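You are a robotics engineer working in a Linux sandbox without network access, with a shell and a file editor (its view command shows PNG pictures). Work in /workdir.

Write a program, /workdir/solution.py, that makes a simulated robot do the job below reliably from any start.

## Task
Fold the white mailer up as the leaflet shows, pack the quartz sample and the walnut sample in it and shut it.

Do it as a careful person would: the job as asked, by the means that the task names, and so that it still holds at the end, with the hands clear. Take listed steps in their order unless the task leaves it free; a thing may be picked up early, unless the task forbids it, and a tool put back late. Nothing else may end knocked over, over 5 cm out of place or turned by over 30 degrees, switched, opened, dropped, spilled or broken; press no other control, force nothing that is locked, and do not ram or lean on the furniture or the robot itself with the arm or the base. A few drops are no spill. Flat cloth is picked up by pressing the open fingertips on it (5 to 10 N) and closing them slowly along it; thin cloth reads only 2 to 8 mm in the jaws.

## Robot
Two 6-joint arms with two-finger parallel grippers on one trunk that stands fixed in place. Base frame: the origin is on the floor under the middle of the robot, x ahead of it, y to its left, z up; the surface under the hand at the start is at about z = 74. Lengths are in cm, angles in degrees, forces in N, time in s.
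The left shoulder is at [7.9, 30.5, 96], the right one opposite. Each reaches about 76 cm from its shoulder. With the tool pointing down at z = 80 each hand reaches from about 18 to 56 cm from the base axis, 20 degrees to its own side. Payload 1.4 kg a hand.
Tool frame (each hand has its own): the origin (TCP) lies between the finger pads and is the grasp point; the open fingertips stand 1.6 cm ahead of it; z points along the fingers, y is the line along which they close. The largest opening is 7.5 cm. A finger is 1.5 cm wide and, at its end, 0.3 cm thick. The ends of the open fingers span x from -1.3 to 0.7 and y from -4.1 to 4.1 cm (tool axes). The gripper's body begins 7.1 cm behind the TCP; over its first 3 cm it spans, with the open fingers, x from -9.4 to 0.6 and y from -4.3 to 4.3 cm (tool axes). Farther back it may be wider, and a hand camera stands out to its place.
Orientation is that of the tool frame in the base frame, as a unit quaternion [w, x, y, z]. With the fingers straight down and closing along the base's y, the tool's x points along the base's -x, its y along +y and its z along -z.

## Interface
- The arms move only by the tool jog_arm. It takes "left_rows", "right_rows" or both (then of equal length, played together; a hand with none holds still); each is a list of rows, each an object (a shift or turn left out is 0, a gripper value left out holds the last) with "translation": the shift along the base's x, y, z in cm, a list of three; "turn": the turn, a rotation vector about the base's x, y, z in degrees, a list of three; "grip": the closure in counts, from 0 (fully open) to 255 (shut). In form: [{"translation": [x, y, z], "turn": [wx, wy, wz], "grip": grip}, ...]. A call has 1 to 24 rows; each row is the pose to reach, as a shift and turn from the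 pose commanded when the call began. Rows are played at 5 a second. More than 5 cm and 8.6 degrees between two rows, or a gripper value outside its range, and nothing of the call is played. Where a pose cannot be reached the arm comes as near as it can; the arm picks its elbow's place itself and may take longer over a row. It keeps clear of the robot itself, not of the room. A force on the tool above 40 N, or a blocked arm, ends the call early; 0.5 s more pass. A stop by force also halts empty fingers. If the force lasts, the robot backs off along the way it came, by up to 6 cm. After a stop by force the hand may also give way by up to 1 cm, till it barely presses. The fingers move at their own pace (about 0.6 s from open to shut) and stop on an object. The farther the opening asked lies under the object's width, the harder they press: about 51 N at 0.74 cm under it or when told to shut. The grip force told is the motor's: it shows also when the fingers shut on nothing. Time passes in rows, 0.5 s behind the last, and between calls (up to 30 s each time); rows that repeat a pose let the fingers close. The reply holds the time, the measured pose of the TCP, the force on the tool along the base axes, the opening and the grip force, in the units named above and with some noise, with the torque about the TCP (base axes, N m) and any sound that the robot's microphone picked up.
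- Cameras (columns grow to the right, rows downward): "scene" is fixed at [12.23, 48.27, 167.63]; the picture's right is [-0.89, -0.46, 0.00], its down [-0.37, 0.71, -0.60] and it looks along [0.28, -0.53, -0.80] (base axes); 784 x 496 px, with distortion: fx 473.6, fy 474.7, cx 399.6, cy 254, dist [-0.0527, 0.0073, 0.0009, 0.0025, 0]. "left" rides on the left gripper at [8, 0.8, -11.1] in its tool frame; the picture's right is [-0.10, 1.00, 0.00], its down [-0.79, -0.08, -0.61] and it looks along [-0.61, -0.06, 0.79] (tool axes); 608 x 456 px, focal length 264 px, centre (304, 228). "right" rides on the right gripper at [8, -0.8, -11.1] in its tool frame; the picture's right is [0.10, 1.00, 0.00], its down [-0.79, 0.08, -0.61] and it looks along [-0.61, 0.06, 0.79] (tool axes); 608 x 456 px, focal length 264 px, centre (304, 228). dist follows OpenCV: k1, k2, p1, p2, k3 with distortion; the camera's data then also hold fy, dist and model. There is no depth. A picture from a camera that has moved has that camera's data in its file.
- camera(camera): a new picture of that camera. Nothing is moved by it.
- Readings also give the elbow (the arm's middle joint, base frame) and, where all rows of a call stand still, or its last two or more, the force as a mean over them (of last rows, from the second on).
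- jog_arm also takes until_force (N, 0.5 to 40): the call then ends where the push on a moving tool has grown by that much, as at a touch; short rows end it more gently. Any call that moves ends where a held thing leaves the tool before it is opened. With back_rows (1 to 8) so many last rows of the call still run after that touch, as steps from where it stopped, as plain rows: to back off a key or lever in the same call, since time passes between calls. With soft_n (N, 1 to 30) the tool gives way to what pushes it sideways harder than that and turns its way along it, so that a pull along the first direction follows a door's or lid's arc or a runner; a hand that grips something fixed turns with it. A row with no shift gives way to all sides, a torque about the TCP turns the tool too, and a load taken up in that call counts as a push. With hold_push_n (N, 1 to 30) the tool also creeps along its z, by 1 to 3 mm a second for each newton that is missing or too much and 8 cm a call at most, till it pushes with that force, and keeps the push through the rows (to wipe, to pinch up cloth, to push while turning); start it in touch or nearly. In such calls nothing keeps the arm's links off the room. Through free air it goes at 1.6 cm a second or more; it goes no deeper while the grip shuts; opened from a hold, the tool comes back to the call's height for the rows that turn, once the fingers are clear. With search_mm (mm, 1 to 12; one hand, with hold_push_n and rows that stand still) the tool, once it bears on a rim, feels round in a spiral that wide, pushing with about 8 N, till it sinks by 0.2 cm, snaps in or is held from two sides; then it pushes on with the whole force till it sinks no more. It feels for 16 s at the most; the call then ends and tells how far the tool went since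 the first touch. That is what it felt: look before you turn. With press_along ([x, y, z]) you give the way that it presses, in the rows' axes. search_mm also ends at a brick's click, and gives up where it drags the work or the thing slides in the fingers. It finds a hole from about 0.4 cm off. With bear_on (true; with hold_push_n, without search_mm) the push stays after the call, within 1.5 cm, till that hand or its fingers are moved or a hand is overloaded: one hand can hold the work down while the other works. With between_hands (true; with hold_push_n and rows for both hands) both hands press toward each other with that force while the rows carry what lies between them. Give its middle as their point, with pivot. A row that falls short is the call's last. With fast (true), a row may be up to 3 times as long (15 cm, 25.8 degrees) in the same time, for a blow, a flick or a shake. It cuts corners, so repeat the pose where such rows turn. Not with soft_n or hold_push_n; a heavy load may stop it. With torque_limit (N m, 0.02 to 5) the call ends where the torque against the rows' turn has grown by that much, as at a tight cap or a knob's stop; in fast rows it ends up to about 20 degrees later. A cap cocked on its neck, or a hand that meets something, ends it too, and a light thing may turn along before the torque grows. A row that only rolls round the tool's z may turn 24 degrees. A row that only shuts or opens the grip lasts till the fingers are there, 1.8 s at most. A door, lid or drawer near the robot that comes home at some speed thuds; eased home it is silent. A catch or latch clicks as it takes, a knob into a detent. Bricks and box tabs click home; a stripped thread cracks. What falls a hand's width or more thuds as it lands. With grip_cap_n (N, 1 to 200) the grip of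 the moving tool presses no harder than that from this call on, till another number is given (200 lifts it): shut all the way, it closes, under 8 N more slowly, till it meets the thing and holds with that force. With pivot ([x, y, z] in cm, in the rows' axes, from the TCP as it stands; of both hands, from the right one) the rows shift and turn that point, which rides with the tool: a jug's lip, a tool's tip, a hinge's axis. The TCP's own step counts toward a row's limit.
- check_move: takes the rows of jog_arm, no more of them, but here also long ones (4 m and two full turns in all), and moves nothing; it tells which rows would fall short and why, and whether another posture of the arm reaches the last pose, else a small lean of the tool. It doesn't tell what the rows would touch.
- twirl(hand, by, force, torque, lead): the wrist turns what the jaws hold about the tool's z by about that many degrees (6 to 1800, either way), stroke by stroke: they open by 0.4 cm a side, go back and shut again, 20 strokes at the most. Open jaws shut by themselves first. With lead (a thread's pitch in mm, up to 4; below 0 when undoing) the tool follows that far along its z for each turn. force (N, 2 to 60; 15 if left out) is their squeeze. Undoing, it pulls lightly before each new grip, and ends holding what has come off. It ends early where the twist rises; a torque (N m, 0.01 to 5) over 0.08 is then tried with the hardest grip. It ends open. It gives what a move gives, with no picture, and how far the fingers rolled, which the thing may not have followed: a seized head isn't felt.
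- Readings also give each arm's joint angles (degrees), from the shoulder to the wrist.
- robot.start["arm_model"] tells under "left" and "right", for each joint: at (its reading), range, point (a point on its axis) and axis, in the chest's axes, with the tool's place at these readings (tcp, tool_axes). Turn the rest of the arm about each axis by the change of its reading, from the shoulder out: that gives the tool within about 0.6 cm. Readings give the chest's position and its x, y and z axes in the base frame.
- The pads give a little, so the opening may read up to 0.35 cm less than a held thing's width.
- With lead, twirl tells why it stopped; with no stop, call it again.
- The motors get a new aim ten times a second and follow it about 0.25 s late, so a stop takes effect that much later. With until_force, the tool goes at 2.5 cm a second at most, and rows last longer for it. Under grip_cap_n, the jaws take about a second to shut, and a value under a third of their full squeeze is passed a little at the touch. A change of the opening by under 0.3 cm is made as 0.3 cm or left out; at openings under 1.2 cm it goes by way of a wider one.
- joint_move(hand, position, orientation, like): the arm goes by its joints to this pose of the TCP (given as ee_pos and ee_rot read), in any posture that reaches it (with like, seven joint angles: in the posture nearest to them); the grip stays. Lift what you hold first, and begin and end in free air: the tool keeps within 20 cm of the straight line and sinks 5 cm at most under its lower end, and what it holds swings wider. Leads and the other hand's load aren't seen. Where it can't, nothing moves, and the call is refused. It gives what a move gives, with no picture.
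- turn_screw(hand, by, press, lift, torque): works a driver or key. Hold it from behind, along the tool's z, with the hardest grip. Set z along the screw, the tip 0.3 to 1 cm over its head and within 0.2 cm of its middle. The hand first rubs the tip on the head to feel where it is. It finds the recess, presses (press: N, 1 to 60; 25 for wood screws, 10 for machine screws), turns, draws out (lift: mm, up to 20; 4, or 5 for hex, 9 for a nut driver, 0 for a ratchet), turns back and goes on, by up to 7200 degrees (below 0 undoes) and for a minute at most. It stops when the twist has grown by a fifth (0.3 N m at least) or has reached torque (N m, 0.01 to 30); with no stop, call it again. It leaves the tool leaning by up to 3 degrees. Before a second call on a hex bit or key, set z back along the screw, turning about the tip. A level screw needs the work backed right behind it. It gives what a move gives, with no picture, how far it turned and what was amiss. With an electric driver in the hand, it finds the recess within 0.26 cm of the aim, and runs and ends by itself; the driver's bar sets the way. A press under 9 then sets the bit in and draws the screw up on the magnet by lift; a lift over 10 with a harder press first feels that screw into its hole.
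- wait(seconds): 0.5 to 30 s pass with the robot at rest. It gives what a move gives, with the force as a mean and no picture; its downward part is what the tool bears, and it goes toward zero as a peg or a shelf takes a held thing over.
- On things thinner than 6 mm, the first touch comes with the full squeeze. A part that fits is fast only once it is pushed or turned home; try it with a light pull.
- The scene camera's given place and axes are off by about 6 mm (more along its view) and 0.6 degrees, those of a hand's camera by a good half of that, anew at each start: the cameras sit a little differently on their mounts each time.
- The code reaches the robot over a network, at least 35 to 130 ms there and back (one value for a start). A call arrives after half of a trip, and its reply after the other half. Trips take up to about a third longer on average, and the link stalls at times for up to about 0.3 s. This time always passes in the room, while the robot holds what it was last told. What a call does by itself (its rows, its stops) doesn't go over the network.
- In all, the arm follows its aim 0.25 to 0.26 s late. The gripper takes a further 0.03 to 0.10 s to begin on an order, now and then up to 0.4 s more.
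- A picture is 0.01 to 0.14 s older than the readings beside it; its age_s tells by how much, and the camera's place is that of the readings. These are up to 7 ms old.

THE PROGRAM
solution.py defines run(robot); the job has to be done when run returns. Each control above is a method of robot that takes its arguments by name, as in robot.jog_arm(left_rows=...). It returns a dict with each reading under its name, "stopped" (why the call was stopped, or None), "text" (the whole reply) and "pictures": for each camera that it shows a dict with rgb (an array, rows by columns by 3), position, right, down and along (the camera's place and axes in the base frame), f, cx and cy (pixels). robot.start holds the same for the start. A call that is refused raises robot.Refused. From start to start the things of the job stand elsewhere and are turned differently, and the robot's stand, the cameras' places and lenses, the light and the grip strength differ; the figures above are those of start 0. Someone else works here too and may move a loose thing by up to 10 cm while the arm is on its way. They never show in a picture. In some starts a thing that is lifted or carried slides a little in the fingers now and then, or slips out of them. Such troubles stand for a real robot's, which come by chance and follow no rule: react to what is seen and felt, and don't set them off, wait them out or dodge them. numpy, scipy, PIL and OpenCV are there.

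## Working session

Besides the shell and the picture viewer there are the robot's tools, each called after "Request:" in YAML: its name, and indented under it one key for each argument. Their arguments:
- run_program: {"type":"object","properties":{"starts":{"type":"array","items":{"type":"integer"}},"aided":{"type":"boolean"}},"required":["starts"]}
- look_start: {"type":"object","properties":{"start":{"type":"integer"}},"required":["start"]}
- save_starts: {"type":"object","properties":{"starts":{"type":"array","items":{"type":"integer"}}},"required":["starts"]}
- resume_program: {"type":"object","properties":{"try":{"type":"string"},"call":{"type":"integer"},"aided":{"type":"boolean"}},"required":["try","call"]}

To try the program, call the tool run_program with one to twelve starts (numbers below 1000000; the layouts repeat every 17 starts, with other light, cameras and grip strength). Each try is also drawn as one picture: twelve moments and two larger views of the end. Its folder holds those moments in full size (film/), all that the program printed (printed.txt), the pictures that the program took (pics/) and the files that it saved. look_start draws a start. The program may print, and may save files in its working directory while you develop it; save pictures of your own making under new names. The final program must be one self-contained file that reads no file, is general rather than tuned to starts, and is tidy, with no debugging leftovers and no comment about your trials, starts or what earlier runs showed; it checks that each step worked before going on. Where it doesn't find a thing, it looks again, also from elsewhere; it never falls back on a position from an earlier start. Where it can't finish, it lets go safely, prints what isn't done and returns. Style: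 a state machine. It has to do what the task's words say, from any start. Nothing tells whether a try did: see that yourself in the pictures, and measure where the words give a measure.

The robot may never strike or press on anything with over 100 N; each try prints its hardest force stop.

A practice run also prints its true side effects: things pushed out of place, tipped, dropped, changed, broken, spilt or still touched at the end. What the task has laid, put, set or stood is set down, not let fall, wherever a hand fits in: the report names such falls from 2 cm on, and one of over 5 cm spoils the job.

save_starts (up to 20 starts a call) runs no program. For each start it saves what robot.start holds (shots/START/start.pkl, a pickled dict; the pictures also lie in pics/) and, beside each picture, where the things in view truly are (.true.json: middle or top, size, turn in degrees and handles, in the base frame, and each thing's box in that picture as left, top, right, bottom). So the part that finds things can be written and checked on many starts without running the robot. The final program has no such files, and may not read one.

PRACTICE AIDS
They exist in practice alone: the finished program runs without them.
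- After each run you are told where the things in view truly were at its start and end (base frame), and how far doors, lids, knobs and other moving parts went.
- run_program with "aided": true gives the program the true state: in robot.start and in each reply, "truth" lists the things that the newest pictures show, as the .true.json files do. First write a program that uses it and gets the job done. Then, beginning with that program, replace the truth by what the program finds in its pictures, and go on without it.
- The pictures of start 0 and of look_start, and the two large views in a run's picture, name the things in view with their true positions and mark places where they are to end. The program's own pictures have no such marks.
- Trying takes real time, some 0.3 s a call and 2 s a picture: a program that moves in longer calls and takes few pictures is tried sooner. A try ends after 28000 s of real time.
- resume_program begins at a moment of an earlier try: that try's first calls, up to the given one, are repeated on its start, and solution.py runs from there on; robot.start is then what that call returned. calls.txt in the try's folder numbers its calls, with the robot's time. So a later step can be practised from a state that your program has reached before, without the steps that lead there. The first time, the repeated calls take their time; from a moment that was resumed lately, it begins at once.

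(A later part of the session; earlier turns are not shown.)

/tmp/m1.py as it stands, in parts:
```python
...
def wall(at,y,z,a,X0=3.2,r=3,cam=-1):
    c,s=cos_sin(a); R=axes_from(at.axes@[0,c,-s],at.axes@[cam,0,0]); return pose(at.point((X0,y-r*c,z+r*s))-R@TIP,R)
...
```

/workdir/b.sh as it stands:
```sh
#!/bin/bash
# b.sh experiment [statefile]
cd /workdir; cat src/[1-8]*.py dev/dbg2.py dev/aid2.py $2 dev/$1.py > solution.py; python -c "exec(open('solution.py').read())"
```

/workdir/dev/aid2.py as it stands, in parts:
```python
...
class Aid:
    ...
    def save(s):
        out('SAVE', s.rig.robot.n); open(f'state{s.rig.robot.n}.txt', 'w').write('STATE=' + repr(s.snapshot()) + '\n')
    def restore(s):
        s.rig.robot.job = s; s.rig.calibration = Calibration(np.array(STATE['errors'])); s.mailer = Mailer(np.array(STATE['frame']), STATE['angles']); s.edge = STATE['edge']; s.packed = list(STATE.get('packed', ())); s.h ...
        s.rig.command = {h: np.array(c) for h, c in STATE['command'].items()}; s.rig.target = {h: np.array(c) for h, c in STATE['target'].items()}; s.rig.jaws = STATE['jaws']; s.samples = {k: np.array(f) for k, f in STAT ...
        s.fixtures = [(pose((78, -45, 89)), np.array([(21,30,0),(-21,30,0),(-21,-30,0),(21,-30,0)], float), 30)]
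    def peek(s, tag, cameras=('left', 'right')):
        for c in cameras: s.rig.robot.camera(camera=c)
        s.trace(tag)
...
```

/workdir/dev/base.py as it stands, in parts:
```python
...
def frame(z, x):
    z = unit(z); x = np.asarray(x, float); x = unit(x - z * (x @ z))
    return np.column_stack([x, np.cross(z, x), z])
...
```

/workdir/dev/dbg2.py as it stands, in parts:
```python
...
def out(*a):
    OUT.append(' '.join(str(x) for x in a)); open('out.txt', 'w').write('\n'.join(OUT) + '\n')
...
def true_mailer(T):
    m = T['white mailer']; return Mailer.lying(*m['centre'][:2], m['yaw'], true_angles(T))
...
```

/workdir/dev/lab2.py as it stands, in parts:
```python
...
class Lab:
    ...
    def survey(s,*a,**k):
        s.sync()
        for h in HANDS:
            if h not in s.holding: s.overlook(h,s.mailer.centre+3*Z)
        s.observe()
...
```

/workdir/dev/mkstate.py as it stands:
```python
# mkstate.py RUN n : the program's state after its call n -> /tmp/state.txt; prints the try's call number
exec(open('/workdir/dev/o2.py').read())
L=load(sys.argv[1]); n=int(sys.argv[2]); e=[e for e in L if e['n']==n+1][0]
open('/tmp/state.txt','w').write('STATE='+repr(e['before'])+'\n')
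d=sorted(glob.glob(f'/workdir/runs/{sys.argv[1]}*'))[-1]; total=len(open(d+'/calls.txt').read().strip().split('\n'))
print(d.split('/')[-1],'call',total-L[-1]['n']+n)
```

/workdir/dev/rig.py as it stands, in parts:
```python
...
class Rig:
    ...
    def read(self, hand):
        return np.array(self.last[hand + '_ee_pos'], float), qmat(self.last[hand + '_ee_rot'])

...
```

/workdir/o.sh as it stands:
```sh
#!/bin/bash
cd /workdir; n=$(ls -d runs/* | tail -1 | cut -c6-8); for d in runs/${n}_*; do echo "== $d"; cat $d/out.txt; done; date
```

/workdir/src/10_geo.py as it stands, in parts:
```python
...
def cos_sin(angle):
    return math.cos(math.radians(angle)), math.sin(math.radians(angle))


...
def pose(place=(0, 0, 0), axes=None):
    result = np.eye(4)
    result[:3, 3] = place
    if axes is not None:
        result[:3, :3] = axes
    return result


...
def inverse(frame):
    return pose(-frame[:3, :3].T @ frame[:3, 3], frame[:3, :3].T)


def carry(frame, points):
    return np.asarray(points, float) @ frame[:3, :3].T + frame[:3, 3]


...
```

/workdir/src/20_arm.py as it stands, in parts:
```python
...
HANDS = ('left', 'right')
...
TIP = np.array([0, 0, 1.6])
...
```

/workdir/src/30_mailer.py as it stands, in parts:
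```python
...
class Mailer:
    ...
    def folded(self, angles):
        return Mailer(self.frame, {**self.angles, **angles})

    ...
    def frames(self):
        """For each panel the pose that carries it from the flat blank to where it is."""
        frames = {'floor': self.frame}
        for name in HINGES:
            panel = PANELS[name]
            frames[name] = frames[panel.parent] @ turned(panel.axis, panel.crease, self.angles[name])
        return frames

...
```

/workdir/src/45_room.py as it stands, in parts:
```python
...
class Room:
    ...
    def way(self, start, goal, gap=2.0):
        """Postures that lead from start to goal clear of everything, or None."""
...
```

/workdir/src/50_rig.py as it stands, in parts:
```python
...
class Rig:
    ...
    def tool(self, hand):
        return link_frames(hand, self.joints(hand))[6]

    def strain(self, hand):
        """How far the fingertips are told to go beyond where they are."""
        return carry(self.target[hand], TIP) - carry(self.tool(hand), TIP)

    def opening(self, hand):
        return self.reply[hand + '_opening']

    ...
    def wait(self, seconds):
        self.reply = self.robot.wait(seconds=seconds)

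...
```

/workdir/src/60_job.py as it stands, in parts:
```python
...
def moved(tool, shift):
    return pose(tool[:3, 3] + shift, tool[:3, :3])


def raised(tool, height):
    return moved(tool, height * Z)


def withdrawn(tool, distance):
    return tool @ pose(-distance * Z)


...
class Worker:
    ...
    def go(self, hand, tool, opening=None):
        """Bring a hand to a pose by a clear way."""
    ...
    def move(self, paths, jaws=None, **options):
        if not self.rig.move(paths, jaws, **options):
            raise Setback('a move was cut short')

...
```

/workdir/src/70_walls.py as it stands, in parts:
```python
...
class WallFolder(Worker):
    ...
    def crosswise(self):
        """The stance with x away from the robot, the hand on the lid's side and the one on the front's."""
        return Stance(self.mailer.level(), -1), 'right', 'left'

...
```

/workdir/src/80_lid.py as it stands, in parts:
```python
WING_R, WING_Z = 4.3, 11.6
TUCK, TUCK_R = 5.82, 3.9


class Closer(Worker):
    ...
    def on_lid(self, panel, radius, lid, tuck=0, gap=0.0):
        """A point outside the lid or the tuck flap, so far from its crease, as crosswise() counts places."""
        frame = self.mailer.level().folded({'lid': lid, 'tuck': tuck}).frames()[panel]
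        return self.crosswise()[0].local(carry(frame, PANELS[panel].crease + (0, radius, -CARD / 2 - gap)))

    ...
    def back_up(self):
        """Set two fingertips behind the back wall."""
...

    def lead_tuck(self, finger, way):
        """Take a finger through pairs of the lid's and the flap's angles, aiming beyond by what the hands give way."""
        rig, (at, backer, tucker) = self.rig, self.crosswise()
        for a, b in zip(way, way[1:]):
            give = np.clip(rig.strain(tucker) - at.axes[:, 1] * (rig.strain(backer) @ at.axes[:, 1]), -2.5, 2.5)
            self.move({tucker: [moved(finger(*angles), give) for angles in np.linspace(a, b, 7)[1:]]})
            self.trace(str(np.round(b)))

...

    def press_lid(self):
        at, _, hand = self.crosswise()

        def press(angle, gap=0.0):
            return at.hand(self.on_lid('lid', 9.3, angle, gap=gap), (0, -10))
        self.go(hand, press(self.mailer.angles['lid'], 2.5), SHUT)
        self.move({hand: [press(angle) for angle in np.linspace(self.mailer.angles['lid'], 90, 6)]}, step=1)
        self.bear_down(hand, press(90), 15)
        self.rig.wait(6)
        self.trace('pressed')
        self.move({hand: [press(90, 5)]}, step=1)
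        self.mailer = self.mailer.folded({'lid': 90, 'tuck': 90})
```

```bash
cd /workdir; ./o.sh | sed 's/ w+=[0-9?]*//; s/ w-=[0-9?]*//'
```

```text
== runs/045_start16
[3 t=1158] stopped: [38.1, 6.2, 74.1] y-179.0 t0 | l s[0 -0.1 0] F[0 1 -0] o0.0 | r s[0.2 0.1 -0.2] F[-2 -1 -1] o0.0
[4 t=1160] lid 12: [38.1, 6.2, 74.2] y-179.0 t0 lid=8 | l s[0.1 -0.1 0] F[-0 1 -0] o0.0 | r s[-0 0.1 -0] F[-1 -2 2] o0.0
[5 t=1162] lid 25: [38.1, 6.2, 74.4] y-179.0 t2 lid=17 | l s[0 -0.1 0] F[-0 2 1] o0.0 | r s[0 0.2 -0.1] F[-2 -4 2] o0.0
[6 t=1164] lid 40: [38.1, 6.4, 74.2] y-179.0 t0 lid=33 | l s[0.1 -0.1 0] F[1 1 1] o0.0 | r s[0.1 0.2 -0.2] F[-4 -4 2] o0.0
[7 t=1167] lid 62: [38.1, 6.4, 74.1] y-179.0 t0 lid=56 | l s[0.1 -0.1 0] F[0 0 0] o0.0 | r s[0.1 -0 -0.3] F[-3 -4 2] o0.0
[10 t=1176] down: [38.1, 6.4, 74.1] y-179.0 t0 lid=86 | l s[-0.1 0 -0.2] F[-2 -0 1] o0.0 | r s[0.1 -0.2 -0.4] F[1 0 3] o0.0
      seen [37.8 6.3 74.2] y-179.2 lid=52 fe+=84 be+=83 fe-=85 ['165/215', '83/110', '88/131']
[16 t=1188] seen: [38.1, 6.4, 74.1] y-179.0 t0 lid=52
SAVE 16
[20 t=1196] [52 0]: [38.1, 6.4, 74.1] y-179.0 t0 lid=52 | l s[0.2 0.2 -0.1] F[0 1 1] o4.95 | r s[0.1 0.1 -0.2] F[-0 -1 1] o6.01
[21 t=1198] [78 10]: [38.1, 6.4, 74.1] y-179.0 t0 lid=79 | l s[0.2 -0.2 -0.2] F[-1 0 2] o4.95 | r s[0.1 0.1 -0.2] F[-2 -1 1] o6.01
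[22 t=1200] [74 25]: [38.2, 6.2, 74.1] y-179.0 t0 tuck=2 lid=81 | l s[0.4 -0.5 0.1] F[-0 1 0] o4.98 | r s[0 0.1 -0.2] F[-1 -1 2] o6.01
[23 t=1202] [63 55]: [38.3, 5.8, 74.1] y-179.0 t0 tuck=2 lid=80 | l s[0.5 -1.6 0.2] F[2 4 1] o4.95 | r s[-0.1 0.4 0] F[-1 -4 1] o6.01
[24 t=1204] [52 85]: [38.2, 4.9, 74.4] y-178.0 t2 tuck=3 lid=86 | l s[0.9 -3.8 0.9] F[-2 15 3] o4.95 | r s[-0.2 1.7 1.3] F[-0 -12 0] o6.01
[25 t=1205] [ 45 105]: [38.2, 4.4, 75.3] y-180.0 t11 tuck=7 lid=91 | l s[1 -4.6 1] F[-1 19 5] o4.95 | r s[-0.2 2.6 2.2] F[1 -16 -1] o5.97
[26 t=1207] [ 43 112]: [38.1, 4.1, 75.2] y-180.0 t11 tuck=7 lid=90 | l s[1.2 -5.1 1.1] F[-2 21 4] o4.95 | r s[-0.1 2.8 2.4] F[1 -17 -1] o5.97
[27 t=1209] [ 43 112]: [38.1, 4.1, 75.2] y-180.0 t11 tuck=7 lid=90 | l s[1.4 -5.1 1.2] F[-2 21 4] o4.95 | r s[-0.1 2.8 2.4] F[2 -17 -2] o5.97
[28 t=1216] held: [38.1, 4.1, 75.2] y180.0 t11 tuck=7 lid=90 | l s[1.3 -5.1 1.2] F[-1 18 4] o4.95 | r s[-0.1 2.8 2.4] F[-0 -17 -1] o5.97
      seen [37.6 5.8 74.2] y-179.8 lid=55 tuck=64 fe+=84 be+=83 fe-=85 ['71/90', '15/66', '67/110']
[34 t=1221] seen: [37.9, 5.7, 74.1] y-180.0 t0 lid=56
SAVE 34
[36 t=1229] [55 64]: [38.2, 4.9, 75.7] y177.0 t17 tuck=13 lid=91 | l s[-0.4 -1.8 1.2] F[1 21 7] o0.0 | r s[0.2 2.3 1.9] F[0 -16 1] o6.01
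[37 t=1230] [55 80]: [37.7, 5.3, 74.1] y179.0 t0 tuck=101 lid=40 | l s[-0 -0.2 0.2] F[-3 1 2] o0.0 | r s[0 1 0.8] F[-0 -4 -2] o6.01
[38 t=1232] [54 98]: [37.8, 5.5, 74.1] y180.0 t0 tuck=104 lid=46 | l s[0.2 -0.2 0.1] F[-0 3 1] o0.0 | r s[-0 0.8 0.7] F[-0 -4 -0] o6.01
[39 t=1234] [ 51 112]: [37.9, 5.5, 74.1] y180.0 t0 tuck=112 lid=50 | l s[0.1 -0.2 0.2] F[2 4 -0] o0.0 | r s[-0 0.7 0.6] F[-2 -4 -0] o6.01
[40 t=1236] [ 54 113]: [37.9, 5.5, 74.1] y180.0 t0 tuck=113 lid=50 | l s[0 -0.1 -0.1] F[-2 3 2] o0.0 | r s[-0.1 0.7 0.6] F[-1 -5 0] o6.01
[41 t=1238] [ 65 113]: [37.9, 5.7, 74.1] y-180.0 t0 tuck=64 lid=52 | l s[0.1 -0.1 -0.1] F[-0 1 2] o0.0 | r s[-0 0.5 0.4] F[-1 -2 -1] o6.01
      seen [37.5 5.8 74.2] y180.0 lid=43 tuck=64 fe+=84 be+=83 fe-=85 ['107/138', '17/64', '71/116']
[46 t=1244] seen: [37.9, 5.8, 74.1] y-180.0 t0 tuck=60 lid=45
SAVE 46
[54 t=1264] pressed: [37.9, 5.8, 74.1] y-180.0 t0 tuck=33 lid=87 | l s[0.4 0.1 -1.2] F[1 3 21] o0.0 | r s[-0.1 0.3 0.2] F[-1 -2 0] o6.01
      seen [37.5 5.7 74.2] y-179.5 lid=92 tuck=90 fe+=84 be+=83 fe-=85 ['55/152', '59/112', '80/116']
[60 t=1273] seen: [37.9, 5.8, 74.1] y-180.0 t0 tuck=51 lid=56
[63 t=1294] end: [37.9, 5.8, 74.1] y-180.0 t0 tuck=51 lid=56 | l s[0 0 0.1] F[1 0 -0] o0.0 | r s[-0 0.1 -0.1] F[1 0 -0] o6.01
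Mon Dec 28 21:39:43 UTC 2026
```

```bash
cd /workdir
python dev/mkstate.py 045 40; cat > dev/c13.py <<'E'
HIDE = True
class Exp(Closer, SideFolder, WallFolder, Dragger, Packer): pass
def tipinfo(J):
    T = J.rig.robot.truth; m = true_mailer(T); a = m.angles
    for h in HANDS:
        p = carry(J.rig.tool(h), TIP); q = carry(inverse(m.frames()['tuck']), p) - (0, 22.9, 0)
        out('    ', h, 'box', (carry(inverse(m.frame), p) + Z * 0.15).round(2), 'tuck', q.round(2))
def main(robot):
    J = type('J', (Aid, Exp), {})(robot); J.restore()
    J.peek('a', ('left',)); tipinfo(J)
    for k in range(5):
        J.move({'left': [raised(J.rig.target['left'], -0.4)]}, rest=1); J.peek('b', ('left',) if k in (1, 3) else ()); tipinfo(J)
E
./b.sh c13 /tmp/state.txt
```

```text
045_start16 call 585
```

Request:
resume_program:
  try: "045_start16"
  call: 585
  aided: true

```text
start 16: the program ran to its end; ended at 1241 s after 11 calls; force stops 0; side effects: sample mailer back is still touched; sample mailer flap is still touched; picture: runs/046_start16/film.png
truly, at the start (base frame, cm): white mailer middle [49.9, -3.8, 74.1], turned 6.0 degrees; quartz sample middle [33.2, 24.8, 74.9], turned -59.0 degrees; white mailer inside top [49.9, -3.4, 74.3], turned 6.0 degrees; walnut sample middle [42.0, -31.1, 74.9], turned 116.0 degrees; white mailer tuck flap middle [47.1, 21.8, 74.1], turned to -0.0 degrees (shut 90.0, open 0.0); white mailer left lid wing middle [37.0, 12.4, 74.1], turned to 0.0 degrees (shut 90.0, open 0.0); white mailer lid middle [48.0, 13.6, 74.1], turned to -0.0 degrees (shut 90.0, open 0.0)
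truly, at the end (base frame, cm): white mailer middle [37.9, 5.5, 74.1], turned 180.0 degrees; walnut sample middle [38.0, 4.9, 77.0], turned 178.0 degrees; white mailer tuck flap middle [37.9, 9.4, 83.5], turned to 115.4 degrees (shut 90.0, open 0.0); white mailer back wall middle [37.9, -0.2, 77.3], turned to 89.4 degrees (shut 90.0, open 0.0); white mailer front wall middle [38.0, 11.1, 77.3], turned to 90.6 degrees (shut 90.0, open 0.0); white mailer lid middle [37.9, 4.4, 83.4], turned to 58.2 degrees (shut 90.0, open 0.0); white mailer right lid wing middle [29.6, 5.7, 81.5], turned to 99.6 degrees (shut 90.0, open 0.0); white mailer right wall top middle [28.4, 5.6, 80.4], turned to 92.7 degrees (shut 90.0, open 0.0); white mailer left wall top middle [47.4, 5.4, 80.4], turned to 92.5 degrees (shut 90.0, open 0.0); white mailer right inner wall middle [28.8, 5.6, 77.3], turned to 86.7 degrees (shut 90.0, open 0.0); white mailer left inner wall middle [47.1, 5.4, 77.3], turned to 86.8 degrees (shut 90.0, open 0.0); white mailer right outer wall middle [28.1, 5.6, 77.3], turned to 89.6 degrees (shut 90.0, open 0.0); white mailer left outer wall middle [47.8, 5.4, 77.3], turned to 89.6 degrees (shut 90.0, open 0.0)
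truly, parts that move: white mailer tuck flap turns from 90 (shut) to 0 (open) degrees: -0 at the start, -0 to 115.4 on the way, 115.4 at the end; white mailer left lid wing turns from 90 (shut) to 0 (open) degrees: 0 at the start, 0 to 97.6 on the way, 97.4 at the end; white mailer lid turns from 90 (shut) to 0 (open) degrees: -0 at the start, -0.8 to 91 on the way, 58.2 at the end; white mailer right lid wing turns from 90 (shut) to 0 (open) degrees: 99.8 at the start, 99.6 to 99.8 on the way, 99.6 at the end; white mailer back wall turns from 90 (shut) to 0 (open) degrees: 89.6 at the start, 87.5 to 91.2 on the way, 89.4 at the end; white mailer front wall turns from 90 (shut) to 0 (open) degrees: 89 at the start, 89 to 91.1 on the way, 90.6 at the end; white mailer right wall top turns from 90 (shut) to 0 (open) degrees: 92.7 at the start, 92.7 to 92.7 on the way, 92.7 at the end; white mailer left wall top turns from 90 (shut) to 0 (open) degrees: 92.6 at the start, 92.5 to 92.6 on the way, 92.5 at the end
```

```bash
cd /workdir; ./o.sh | sed 's/ w+=[0-9?]*//; s/ w-=[0-9?]*//' | grep -v "^     right"; ls runs/046*/pics | grep png | tail -7; cat dev/mont.py
```

```text
== runs/046_start16
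[1 t=0] a: [37.9, 5.5, 74.1] y180.0 t0 tuck=113 lid=50 | l s[0 -0.1 -0.1] F[-2 3 2] o0.0 | r s[-0 0.8 0.6] F[-1 -4 -1] o6.01
     left box [0.27 -4.07 8.99] tuck [0.27 4.78 0.01]
[2 t=1237] b: [37.9, 5.5, 74.1] y180.0 t0 tuck=114 lid=50 | l s[0 -0.1 -0] F[0 3 2] o0.0 | r s[-0 0.8 0.6] F[-1 -4 -0] o6.01
     left box [0.27 -4.1 8.56] tuck [0.27 5.2 -0.02]
[4 t=1238] b: [37.9, 5.5, 74.1] y180.0 t0 tuck=115 lid=51 | l s[0 -0.1 -0.1] F[0 5 2] o0.0 | r s[-0 0.8 0.6] F[-0 -4 -1] o6.01
     left box [0.26 -4.06 8.18] tuck [0.26 5.28 0.01]
[5 t=1239] b: [37.9, 5.5, 74.1] y180.0 t0 tuck=115 lid=54 | l s[0.1 -0.1 -0] F[-1 6 2] o0.0 | r s[-0 0.8 0.6] F[-0 -5 -1] o6.01
     left box [0.32 -4.08 7.75] tuck [0.32 5.3 0.02]
[7 t=1240] b: [37.9, 5.5, 74.1] y180.0 t0 tuck=115 lid=56 | l s[0.1 -0.2 0] F[-1 6 1] o0.0 | r s[-0.1 0.8 0.6] F[1 -4 0] o6.01
     left box [0.34 -4.13 7.32] tuck [0.34 5.42 0.02]
[8 t=1241] b: [37.9, 5.5, 74.1] y180.0 t0 tuck=115 lid=58 | l s[0.1 -0.2 -0] F[-1 6 2] o0.0 | r s[-0.1 0.8 0.6] F[0 -6 0] o6.01
     left box [0.35 -4.15 6.93] tuck [0.35 5.42 0.03]
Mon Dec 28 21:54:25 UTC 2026
657_left.png
660_left.png
663_left.png
665_left.png
666_right.png
667_scene.png
import sys
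from PIL import Image, ImageDraw
out,cols,scale=sys.argv[1],int(sys.argv[2]),float(sys.argv[3]); fs=sys.argv[4:]
ims=[Image.open(f).convert('RGB') for f in fs]
ims=[i.resize((int(i.width*scale),int(i.height*scale)),Image.LANCZOS) for i in ims]
w=max(i.width for i in ims);h=max(i.height for i in ims)
M=Image.new('RGB',(w*cols,h*((len(ims)+cols-1)//cols)))
for j,im in enumerate(ims):
    ImageDraw.Draw(im).text((4,4),fs[j].split('/')[-1],fill=(255,0,0)); M.paste(im,((j%cols)*w,(j//cols)*h))
M.save(out)
```

```bash
cd /workdir; python - <<'E'
p='/workdir/src/80_lid.py'; s=open(p).read()
a=s.index("    def lead_tuck(self"); b=s.index("    def press_lid")
s=s[:a]+'''    def lead_tuck(self, jaws, way):
        """Take the jaws through states of the lid and the flap, aiming beyond by what the two hands give way."""
        rig, (at, backer, tucker) = self.rig, self.crosswise()
        for a, b in zip(way, way[1:]):
            give = np.clip((rig.strain(tucker) - rig.strain(backer)) @ at.axes[:, 1], 0, 1.5) * at.axes[:, 1]
            rows = [jaws(*state) for state in np.linspace(a, b, 7)[1:]]
            self.move({tucker: [moved(tool, give) for tool, _ in rows]}, {tucker: [width for _, width in rows]})
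            self.trace(str(np.round(b)))

    def crease_tuck(self):
        """Catch the tuck flap's end under the fingers' slanted edges, bend it down and push it toward the hinge."""
        at, _, hand = self.crosswise()

        def jaws(lid, tuck, lean):
            return at.hand(self.on_lid('tuck', TUCK, lid, tuck), (0, -lean), -90) @ pose((1.6, 0, 1.05)), 5.0
        start = self.mailer.angles['lid'], self.mailer.angles['tuck'], 0
        self.go(hand, moved(jaws(*start)[0], at.axes @ (0, -2, 2.5)), 5.0)
        self.lead_tuck(jaws, [start, start, (88, 0, 0), (87, 40, 0), (83, 50, 28), (68, 70, 32), (55, 90, 32), (44, 108, 32)])
        self.rig.wait(4)
        self.trace('held')
        rows = [jaws(*state)[0] for state in np.linspace((44, 108, 32), (58, 55, 32), 10)]
        self.move({hand: rows + [moved(rows[-1], at.axes @ (0, -3, 1))]})
        self.survey([self.mailer.folded({'lid': lid, 'tuck': 62}) for lid in (44, 50, 56)], ['lid', 'tuck'])

    def tuck_in(self):
        """Push the tuck flap in with one finger, and with the other press its crease down till it is behind the wall."""
        at, _, hand = self.crosswise()
        across = np.array([0, *cos_sin(FORK_LEAN)])

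        def jaws(lid, tuck, radius, slack):
            lower = self.on_lid('tuck', radius, lid, tuck)
            width = (self.on_lid('tuck', 0, lid, tuck) - lower) @ across + slack
            return at.hand(lower + across * width / 2, (0, -FORK_LEAN)), width
        start = self.mailer.angles['lid'], self.mailer.angles['tuck'], 4.2, 2.0
        tool, width = jaws(*start)
        self.go(hand, withdrawn(tool, 2.5), width)
        self.lead_tuck(jaws, [start, start, (52, 82, 4.2, 2.0), (52, 100, 4.2, 1.8), (50, 112, 4.2, 1.2), (52, 113, 4.2, 0),
                              (62, 112, 3.5, 0), (72, 104, 2.2, 0)])
        self.move({hand: [withdrawn(self.rig.target[hand], 4)]}, step=0.8)
        self.survey([self.mailer.folded({'lid': lid, 'tuck': tuck}) for lid, tuck in ((52, 66), (66, 102), (74, 98))],
                    ['lid', 'tuck'])

'''+s[b:]
s=s.replace("TUCK, TUCK_R = 5.82, 3.9\n","TUCK, FORK_LEAN = 5.82, 55\n")
open(p,'w').write(s)
E
cat > dev/c12.py <<'E'
HIDE = True
class Exp(Closer, SideFolder, WallFolder, Dragger, Packer): pass
class Tip:
    def trace(J, tag, hands=HANDS):
        Aid.trace(J, tag, hands)
        if tag[0] == '[' and 'white mailer' in J.rig.robot.truth:
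            m = true_mailer(J.rig.robot.truth); tool = J.rig.tool('left'); p = carry(tool, TIP)
            if abs(tool[:3, 1] @ m.frame[:3, 0]) < 0.5: p = p + tool[:3, 1] * np.sign(-tool[2, 1]) * J.rig.opening('left') / 2
            OUT[-1] += ' tip ' + str((carry(inverse(m.frames()['tuck']), p) - (0, 22.9, 0))[1:].round(1))
def main(robot):
    J = type('J', (Tip, Aid, Exp), {})(robot); J.restore()
    J.back_up(); J.crease_tuck(); J.save(); J.tuck_in(); J.save(); J.press_lid(); J.holding.clear(); J.survey([J.mailer], ['lid']); J.rig.wait(20); J.peek('end')
E
./b.sh c12 runs/045*/state16.txt
```

```text
(no output)
```

Request:
resume_program:
  try: "045_start16"
  call: 561
  aided: true

```text
start 16: the program ran to its end; ended at 1292 s after 51 calls; force stops 0; side effects: none; picture: runs/047_start16/film.png
truly, at the start (base frame, cm): white mailer middle [49.9, -3.8, 74.1], turned 6.0 degrees; quartz sample middle [33.2, 24.8, 74.9], turned -59.0 degrees; white mailer inside top [49.9, -3.4, 74.3], turned 6.0 degrees; walnut sample middle [42.0, -31.1, 74.9], turned 116.0 degrees; white mailer tuck flap middle [47.1, 21.8, 74.1], turned to -0.0 degrees (shut 90.0, open 0.0); white mailer left lid wing middle [37.0, 12.4, 74.1], turned to 0.0 degrees (shut 90.0, open 0.0); white mailer lid middle [48.0, 13.6, 74.1], turned to -0.0 degrees (shut 90.0, open 0.0)
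truly, at the end (base frame, cm): white mailer middle [38.2, 5.8, 74.1], turned -180.0 degrees; white mailer back wall middle [38.3, 0.2, 77.3], turned to 90.9 degrees (shut 90.0, open 0.0); white mailer lid middle [38.2, 5.8, 80.2], turned to 91.5 degrees (shut 90.0, open 0.0); white mailer front wall middle [38.2, 11.5, 77.3], turned to 89.5 degrees (shut 90.0, open 0.0); white mailer tuck flap middle [38.2, 11.2, 77.2], turned to 88.1 degrees (shut 90.0, open 0.0); white mailer right wall top middle [28.7, 5.8, 80.4], turned to 92.7 degrees (shut 90.0, open 0.0); white mailer left wall top middle [47.8, 5.9, 80.4], turned to 92.6 degrees (shut 90.0, open 0.0); white mailer right lid wing middle [29.9, 5.7, 77.9], turned to 99.6 degrees (shut 90.0, open 0.0); white mailer right inner wall middle [29.1, 5.8, 77.3], turned to 86.7 degrees (shut 90.0, open 0.0); white mailer left inner wall middle [47.4, 5.9, 77.3], turned to 86.8 degrees (shut 90.0, open 0.0); white mailer right outer wall middle [28.4, 5.8, 77.3], turned to 89.6 degrees (shut 90.0, open 0.0); white mailer left outer wall middle [48.1, 5.9, 77.3], turned to 89.6 degrees (shut 90.0, open 0.0)
truly, parts that move: white mailer tuck flap turns from 90 (shut) to 0 (open) degrees: -0 at the start, -0 to 115.1 on the way, 88.1 at the end; white mailer left lid wing turns from 90 (shut) to 0 (open) degrees: 0 at the start, 0 to 97.6 on the way, 97.5 at the end; white mailer lid turns from 90 (shut) to 0 (open) degrees: -0 at the start, -0.8 to 91.5 on the way, 91.5 at the end; white mailer right lid wing turns from 90 (shut) to 0 (open) degrees: 99.8 at the start, 99.6 to 99.8 on the way, 99.6 at the end; white mailer back wall turns from 90 (shut) to 0 (open) degrees: 89.6 at the start, 89.6 to 91.2 on the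 way, 90.9 at the end; white mailer front wall turns from 90 (shut) to 0 (open) degrees: 89 at the start, 89 to 91.2 on the way, 89.5 at the end; white mailer right wall top turns from 90 (shut) to 0 (open) degrees: 92.7 at the start, 92.7 to 92.7 on the way, 92.7 at the end; white mailer left wall top turns from 90 (shut) to 0 (open) degrees: 92.6 at the start, 92.6 to 92.6 on the way, 92.6 at the end
```

```bash
cd /workdir; ./o.sh | sed 's/ w+=[0-9?]*//; s/ w-=[0-9?]*//'
```

```text
== runs/047_start16
[4 t=1196] [52 0 0]: [38.1, 6.4, 74.1] y-179.0 t0 lid=52 | l s[0.2 0.2 -0] F[-1 1 -0] o4.95 | r s[0.1 0.1 -0.2] F[-0 -1 1] o6.01 tip [6.3 1.6]
[5 t=1198] [88  0  0]: [38.1, 6.4, 74.1] y-179.0 t0 tuck=2 lid=86 | l s[0.3 -0.1 -0.3] F[-1 0 3] o4.95 | r s[0.1 0.1 -0.2] F[-1 -1 1] o6.01 tip [7.4 1.2]
[6 t=1200] [87 40  0]: [38.1, 6.4, 74.4] y-179.0 t2 tuck=32 lid=87 | l s[0.4 -0.7 -0.3] F[-2 4 6] o4.95 | r s[0.1 0.1 -0.2] F[-1 -1 1] o6.01 tip [7.9 0.3]
[7 t=1201] [83 50 28]: [38.2, 6.1, 74.1] y-179.0 t0 tuck=38 lid=87 | l s[0.4 -0.8 0.1] F[2 2 1] o4.95 | r s[-0 0.1 -0.2] F[-0 -2 2] o6.01 tip [7.4 0.9]
[8 t=1203] [68 70 32]: [38.2, 5.7, 74.1] y-179.0 t0 tuck=34 lid=82 | l s[0.4 -2 0.6] F[-1 6 -0] o4.98 | r s[-0.1 0.5 0.2] F[-0 -5 1] o6.01 tip [7.1 1.2]
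[9 t=1205] [55 90 32]: [38.2, 5.6, 74.1] y-179.0 t0 tuck=82 lid=60 | l s[0.4 -1.2 0.5] F[0 5 0] o4.95 | r s[-0.1 0.6 0.3] F[0 -4 1] o6.01 tip [7.5 0.4]
[10 t=1207] [ 44 108  32]: [38.2, 5.6, 74.1] y-179.0 t0 tuck=104 lid=48 | l s[0.3 -1 0.5] F[-2 4 -1] o4.98 | r s[-0.1 0.6 0.3] F[-0 -4 1] o6.01 tip [7.6 0.1]
[11 t=1211] held: [38.2, 5.6, 74.1] y-179.0 t0 tuck=105 lid=48 | l s[0.3 -0.9 0.4] F[-1 3 1] o4.98 | r s[-0.1 0.6 0.4] F[0 -4 1] o6.01
      seen [37.9 5.9 74.2] y-179.5 lid=53 tuck=61 fe+=84 be+=83 fe-=85 ['77/94', '18/64', '74/113']
[16 t=1216] seen: [38.2, 5.8, 74.1] y-179.0 t0 tuck=60 lid=54
SAVE 16
[18 t=1223] [53 61 4 2]: [38.2, 5.8, 74.1] y-180.0 t0 tuck=63 lid=53 | l s[0.1 -0.1 -0.1] F[0 -0 2] o5.68 | r s[-0 0.4 0.1] F[-0 -1 0] o6.01 tip [4.2 -0.2]
[19 t=1225] [52 82 4 2]: [38.2, 5.8, 74.1] y-180.0 t0 tuck=80 lid=54 | l s[0.1 -0.1 -0.1] F[0 2 1] o6.27 | r s[-0 0.4 0.1] F[-1 -2 1] o6.01 tip [3.9 -0]
[20 t=1227] [52 100 4 2]: [38.2, 5.8, 74.1] y-180.0 t0 tuck=97 lid=54 | l s[0.1 -0.2 -0.1] F[-0 4 2] o5.97 | r s[-0 0.4 0.1] F[-0 -2 -0] o6.01 tip [3.9 -0]
[21 t=1229] [50 112 4 1]: [38.2, 5.8, 74.1] y-180.0 t0 tuck=109 lid=54 | l s[0.1 -0.3 0] F[1 3 2] o5.31 | r s[-0.1 0.4 0.1] F[-0 -2 0] o6.01 tip [3.8 0]
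[22 t=1230] [52 113 4 0]: [38.2, 5.8, 74.1] y-180.0 t0 tuck=115 lid=53 | l s[0.1 -0.2 -0] F[-0 3 2] o3.93 | r s[-0.1 0.4 0.1] F[-0 -2 0] o6.01 tip [4.2 -0]
[23 t=1232] [62 112 4 0]: [38.2, 5.8, 74.1] y-180.0 t0 tuck=112 lid=66 | l s[0.1 -0.2 0] F[0 2 2] o3.04 | r s[-0.1 0.4 0.2] F[1 -2 -0] o6.01 tip [3.1 -0]
[24 t=1234] [72 104 2 0]: [38.2, 5.8, 74.1] y-180.0 t0 tuck=109 lid=75 | l s[0 -0.1 -0] F[-1 2 2] o1.95 | r s[-0.1 0.4 0.2] F[0 -2 1] o6.01 tip [1.9 -0.1]
   ! 25 stopped in row 3 (left hand): the held thing left the tool; the commanded pose is now the  {}
      seen [37.9 5.9 74.2] y-179.9 lid=75 tuck=101 fe+=84 be+=83 fe-=85 ['125/146', '19/70', '81/112']
[30 t=1241] seen: [38.2, 5.8, 74.1] y-180.0 t0 tuck=101 lid=76
SAVE 30
[39 t=1261] pressed: [38.2, 5.8, 74.1] y-180.0 t0 tuck=88 lid=92 | l s[0.3 0.1 -0.9] F[-1 3 17] o0.0 | r s[-0.1 0.5 0.2] F[-0 -0 -0] o6.01
      seen [37.9 5.7 74.2] y-179.8 lid=90 tuck=90 fe+=84 be+=83 fe-=85 ['138/155', '72/108', '89/116']
[45 t=1271] seen: [38.2, 5.8, 74.1] y-180.0 t0 tuck=88 lid=92
[48 t=1292] end: [38.2, 5.8, 74.1] y-180.0 t0 tuck=88 lid=92 | l s[-0 0 0.1] F[0 0 0] o0.0 | r s[-0.1 0.3 0.1] F[-0 0 -0] o6.01
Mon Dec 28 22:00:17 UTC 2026
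```

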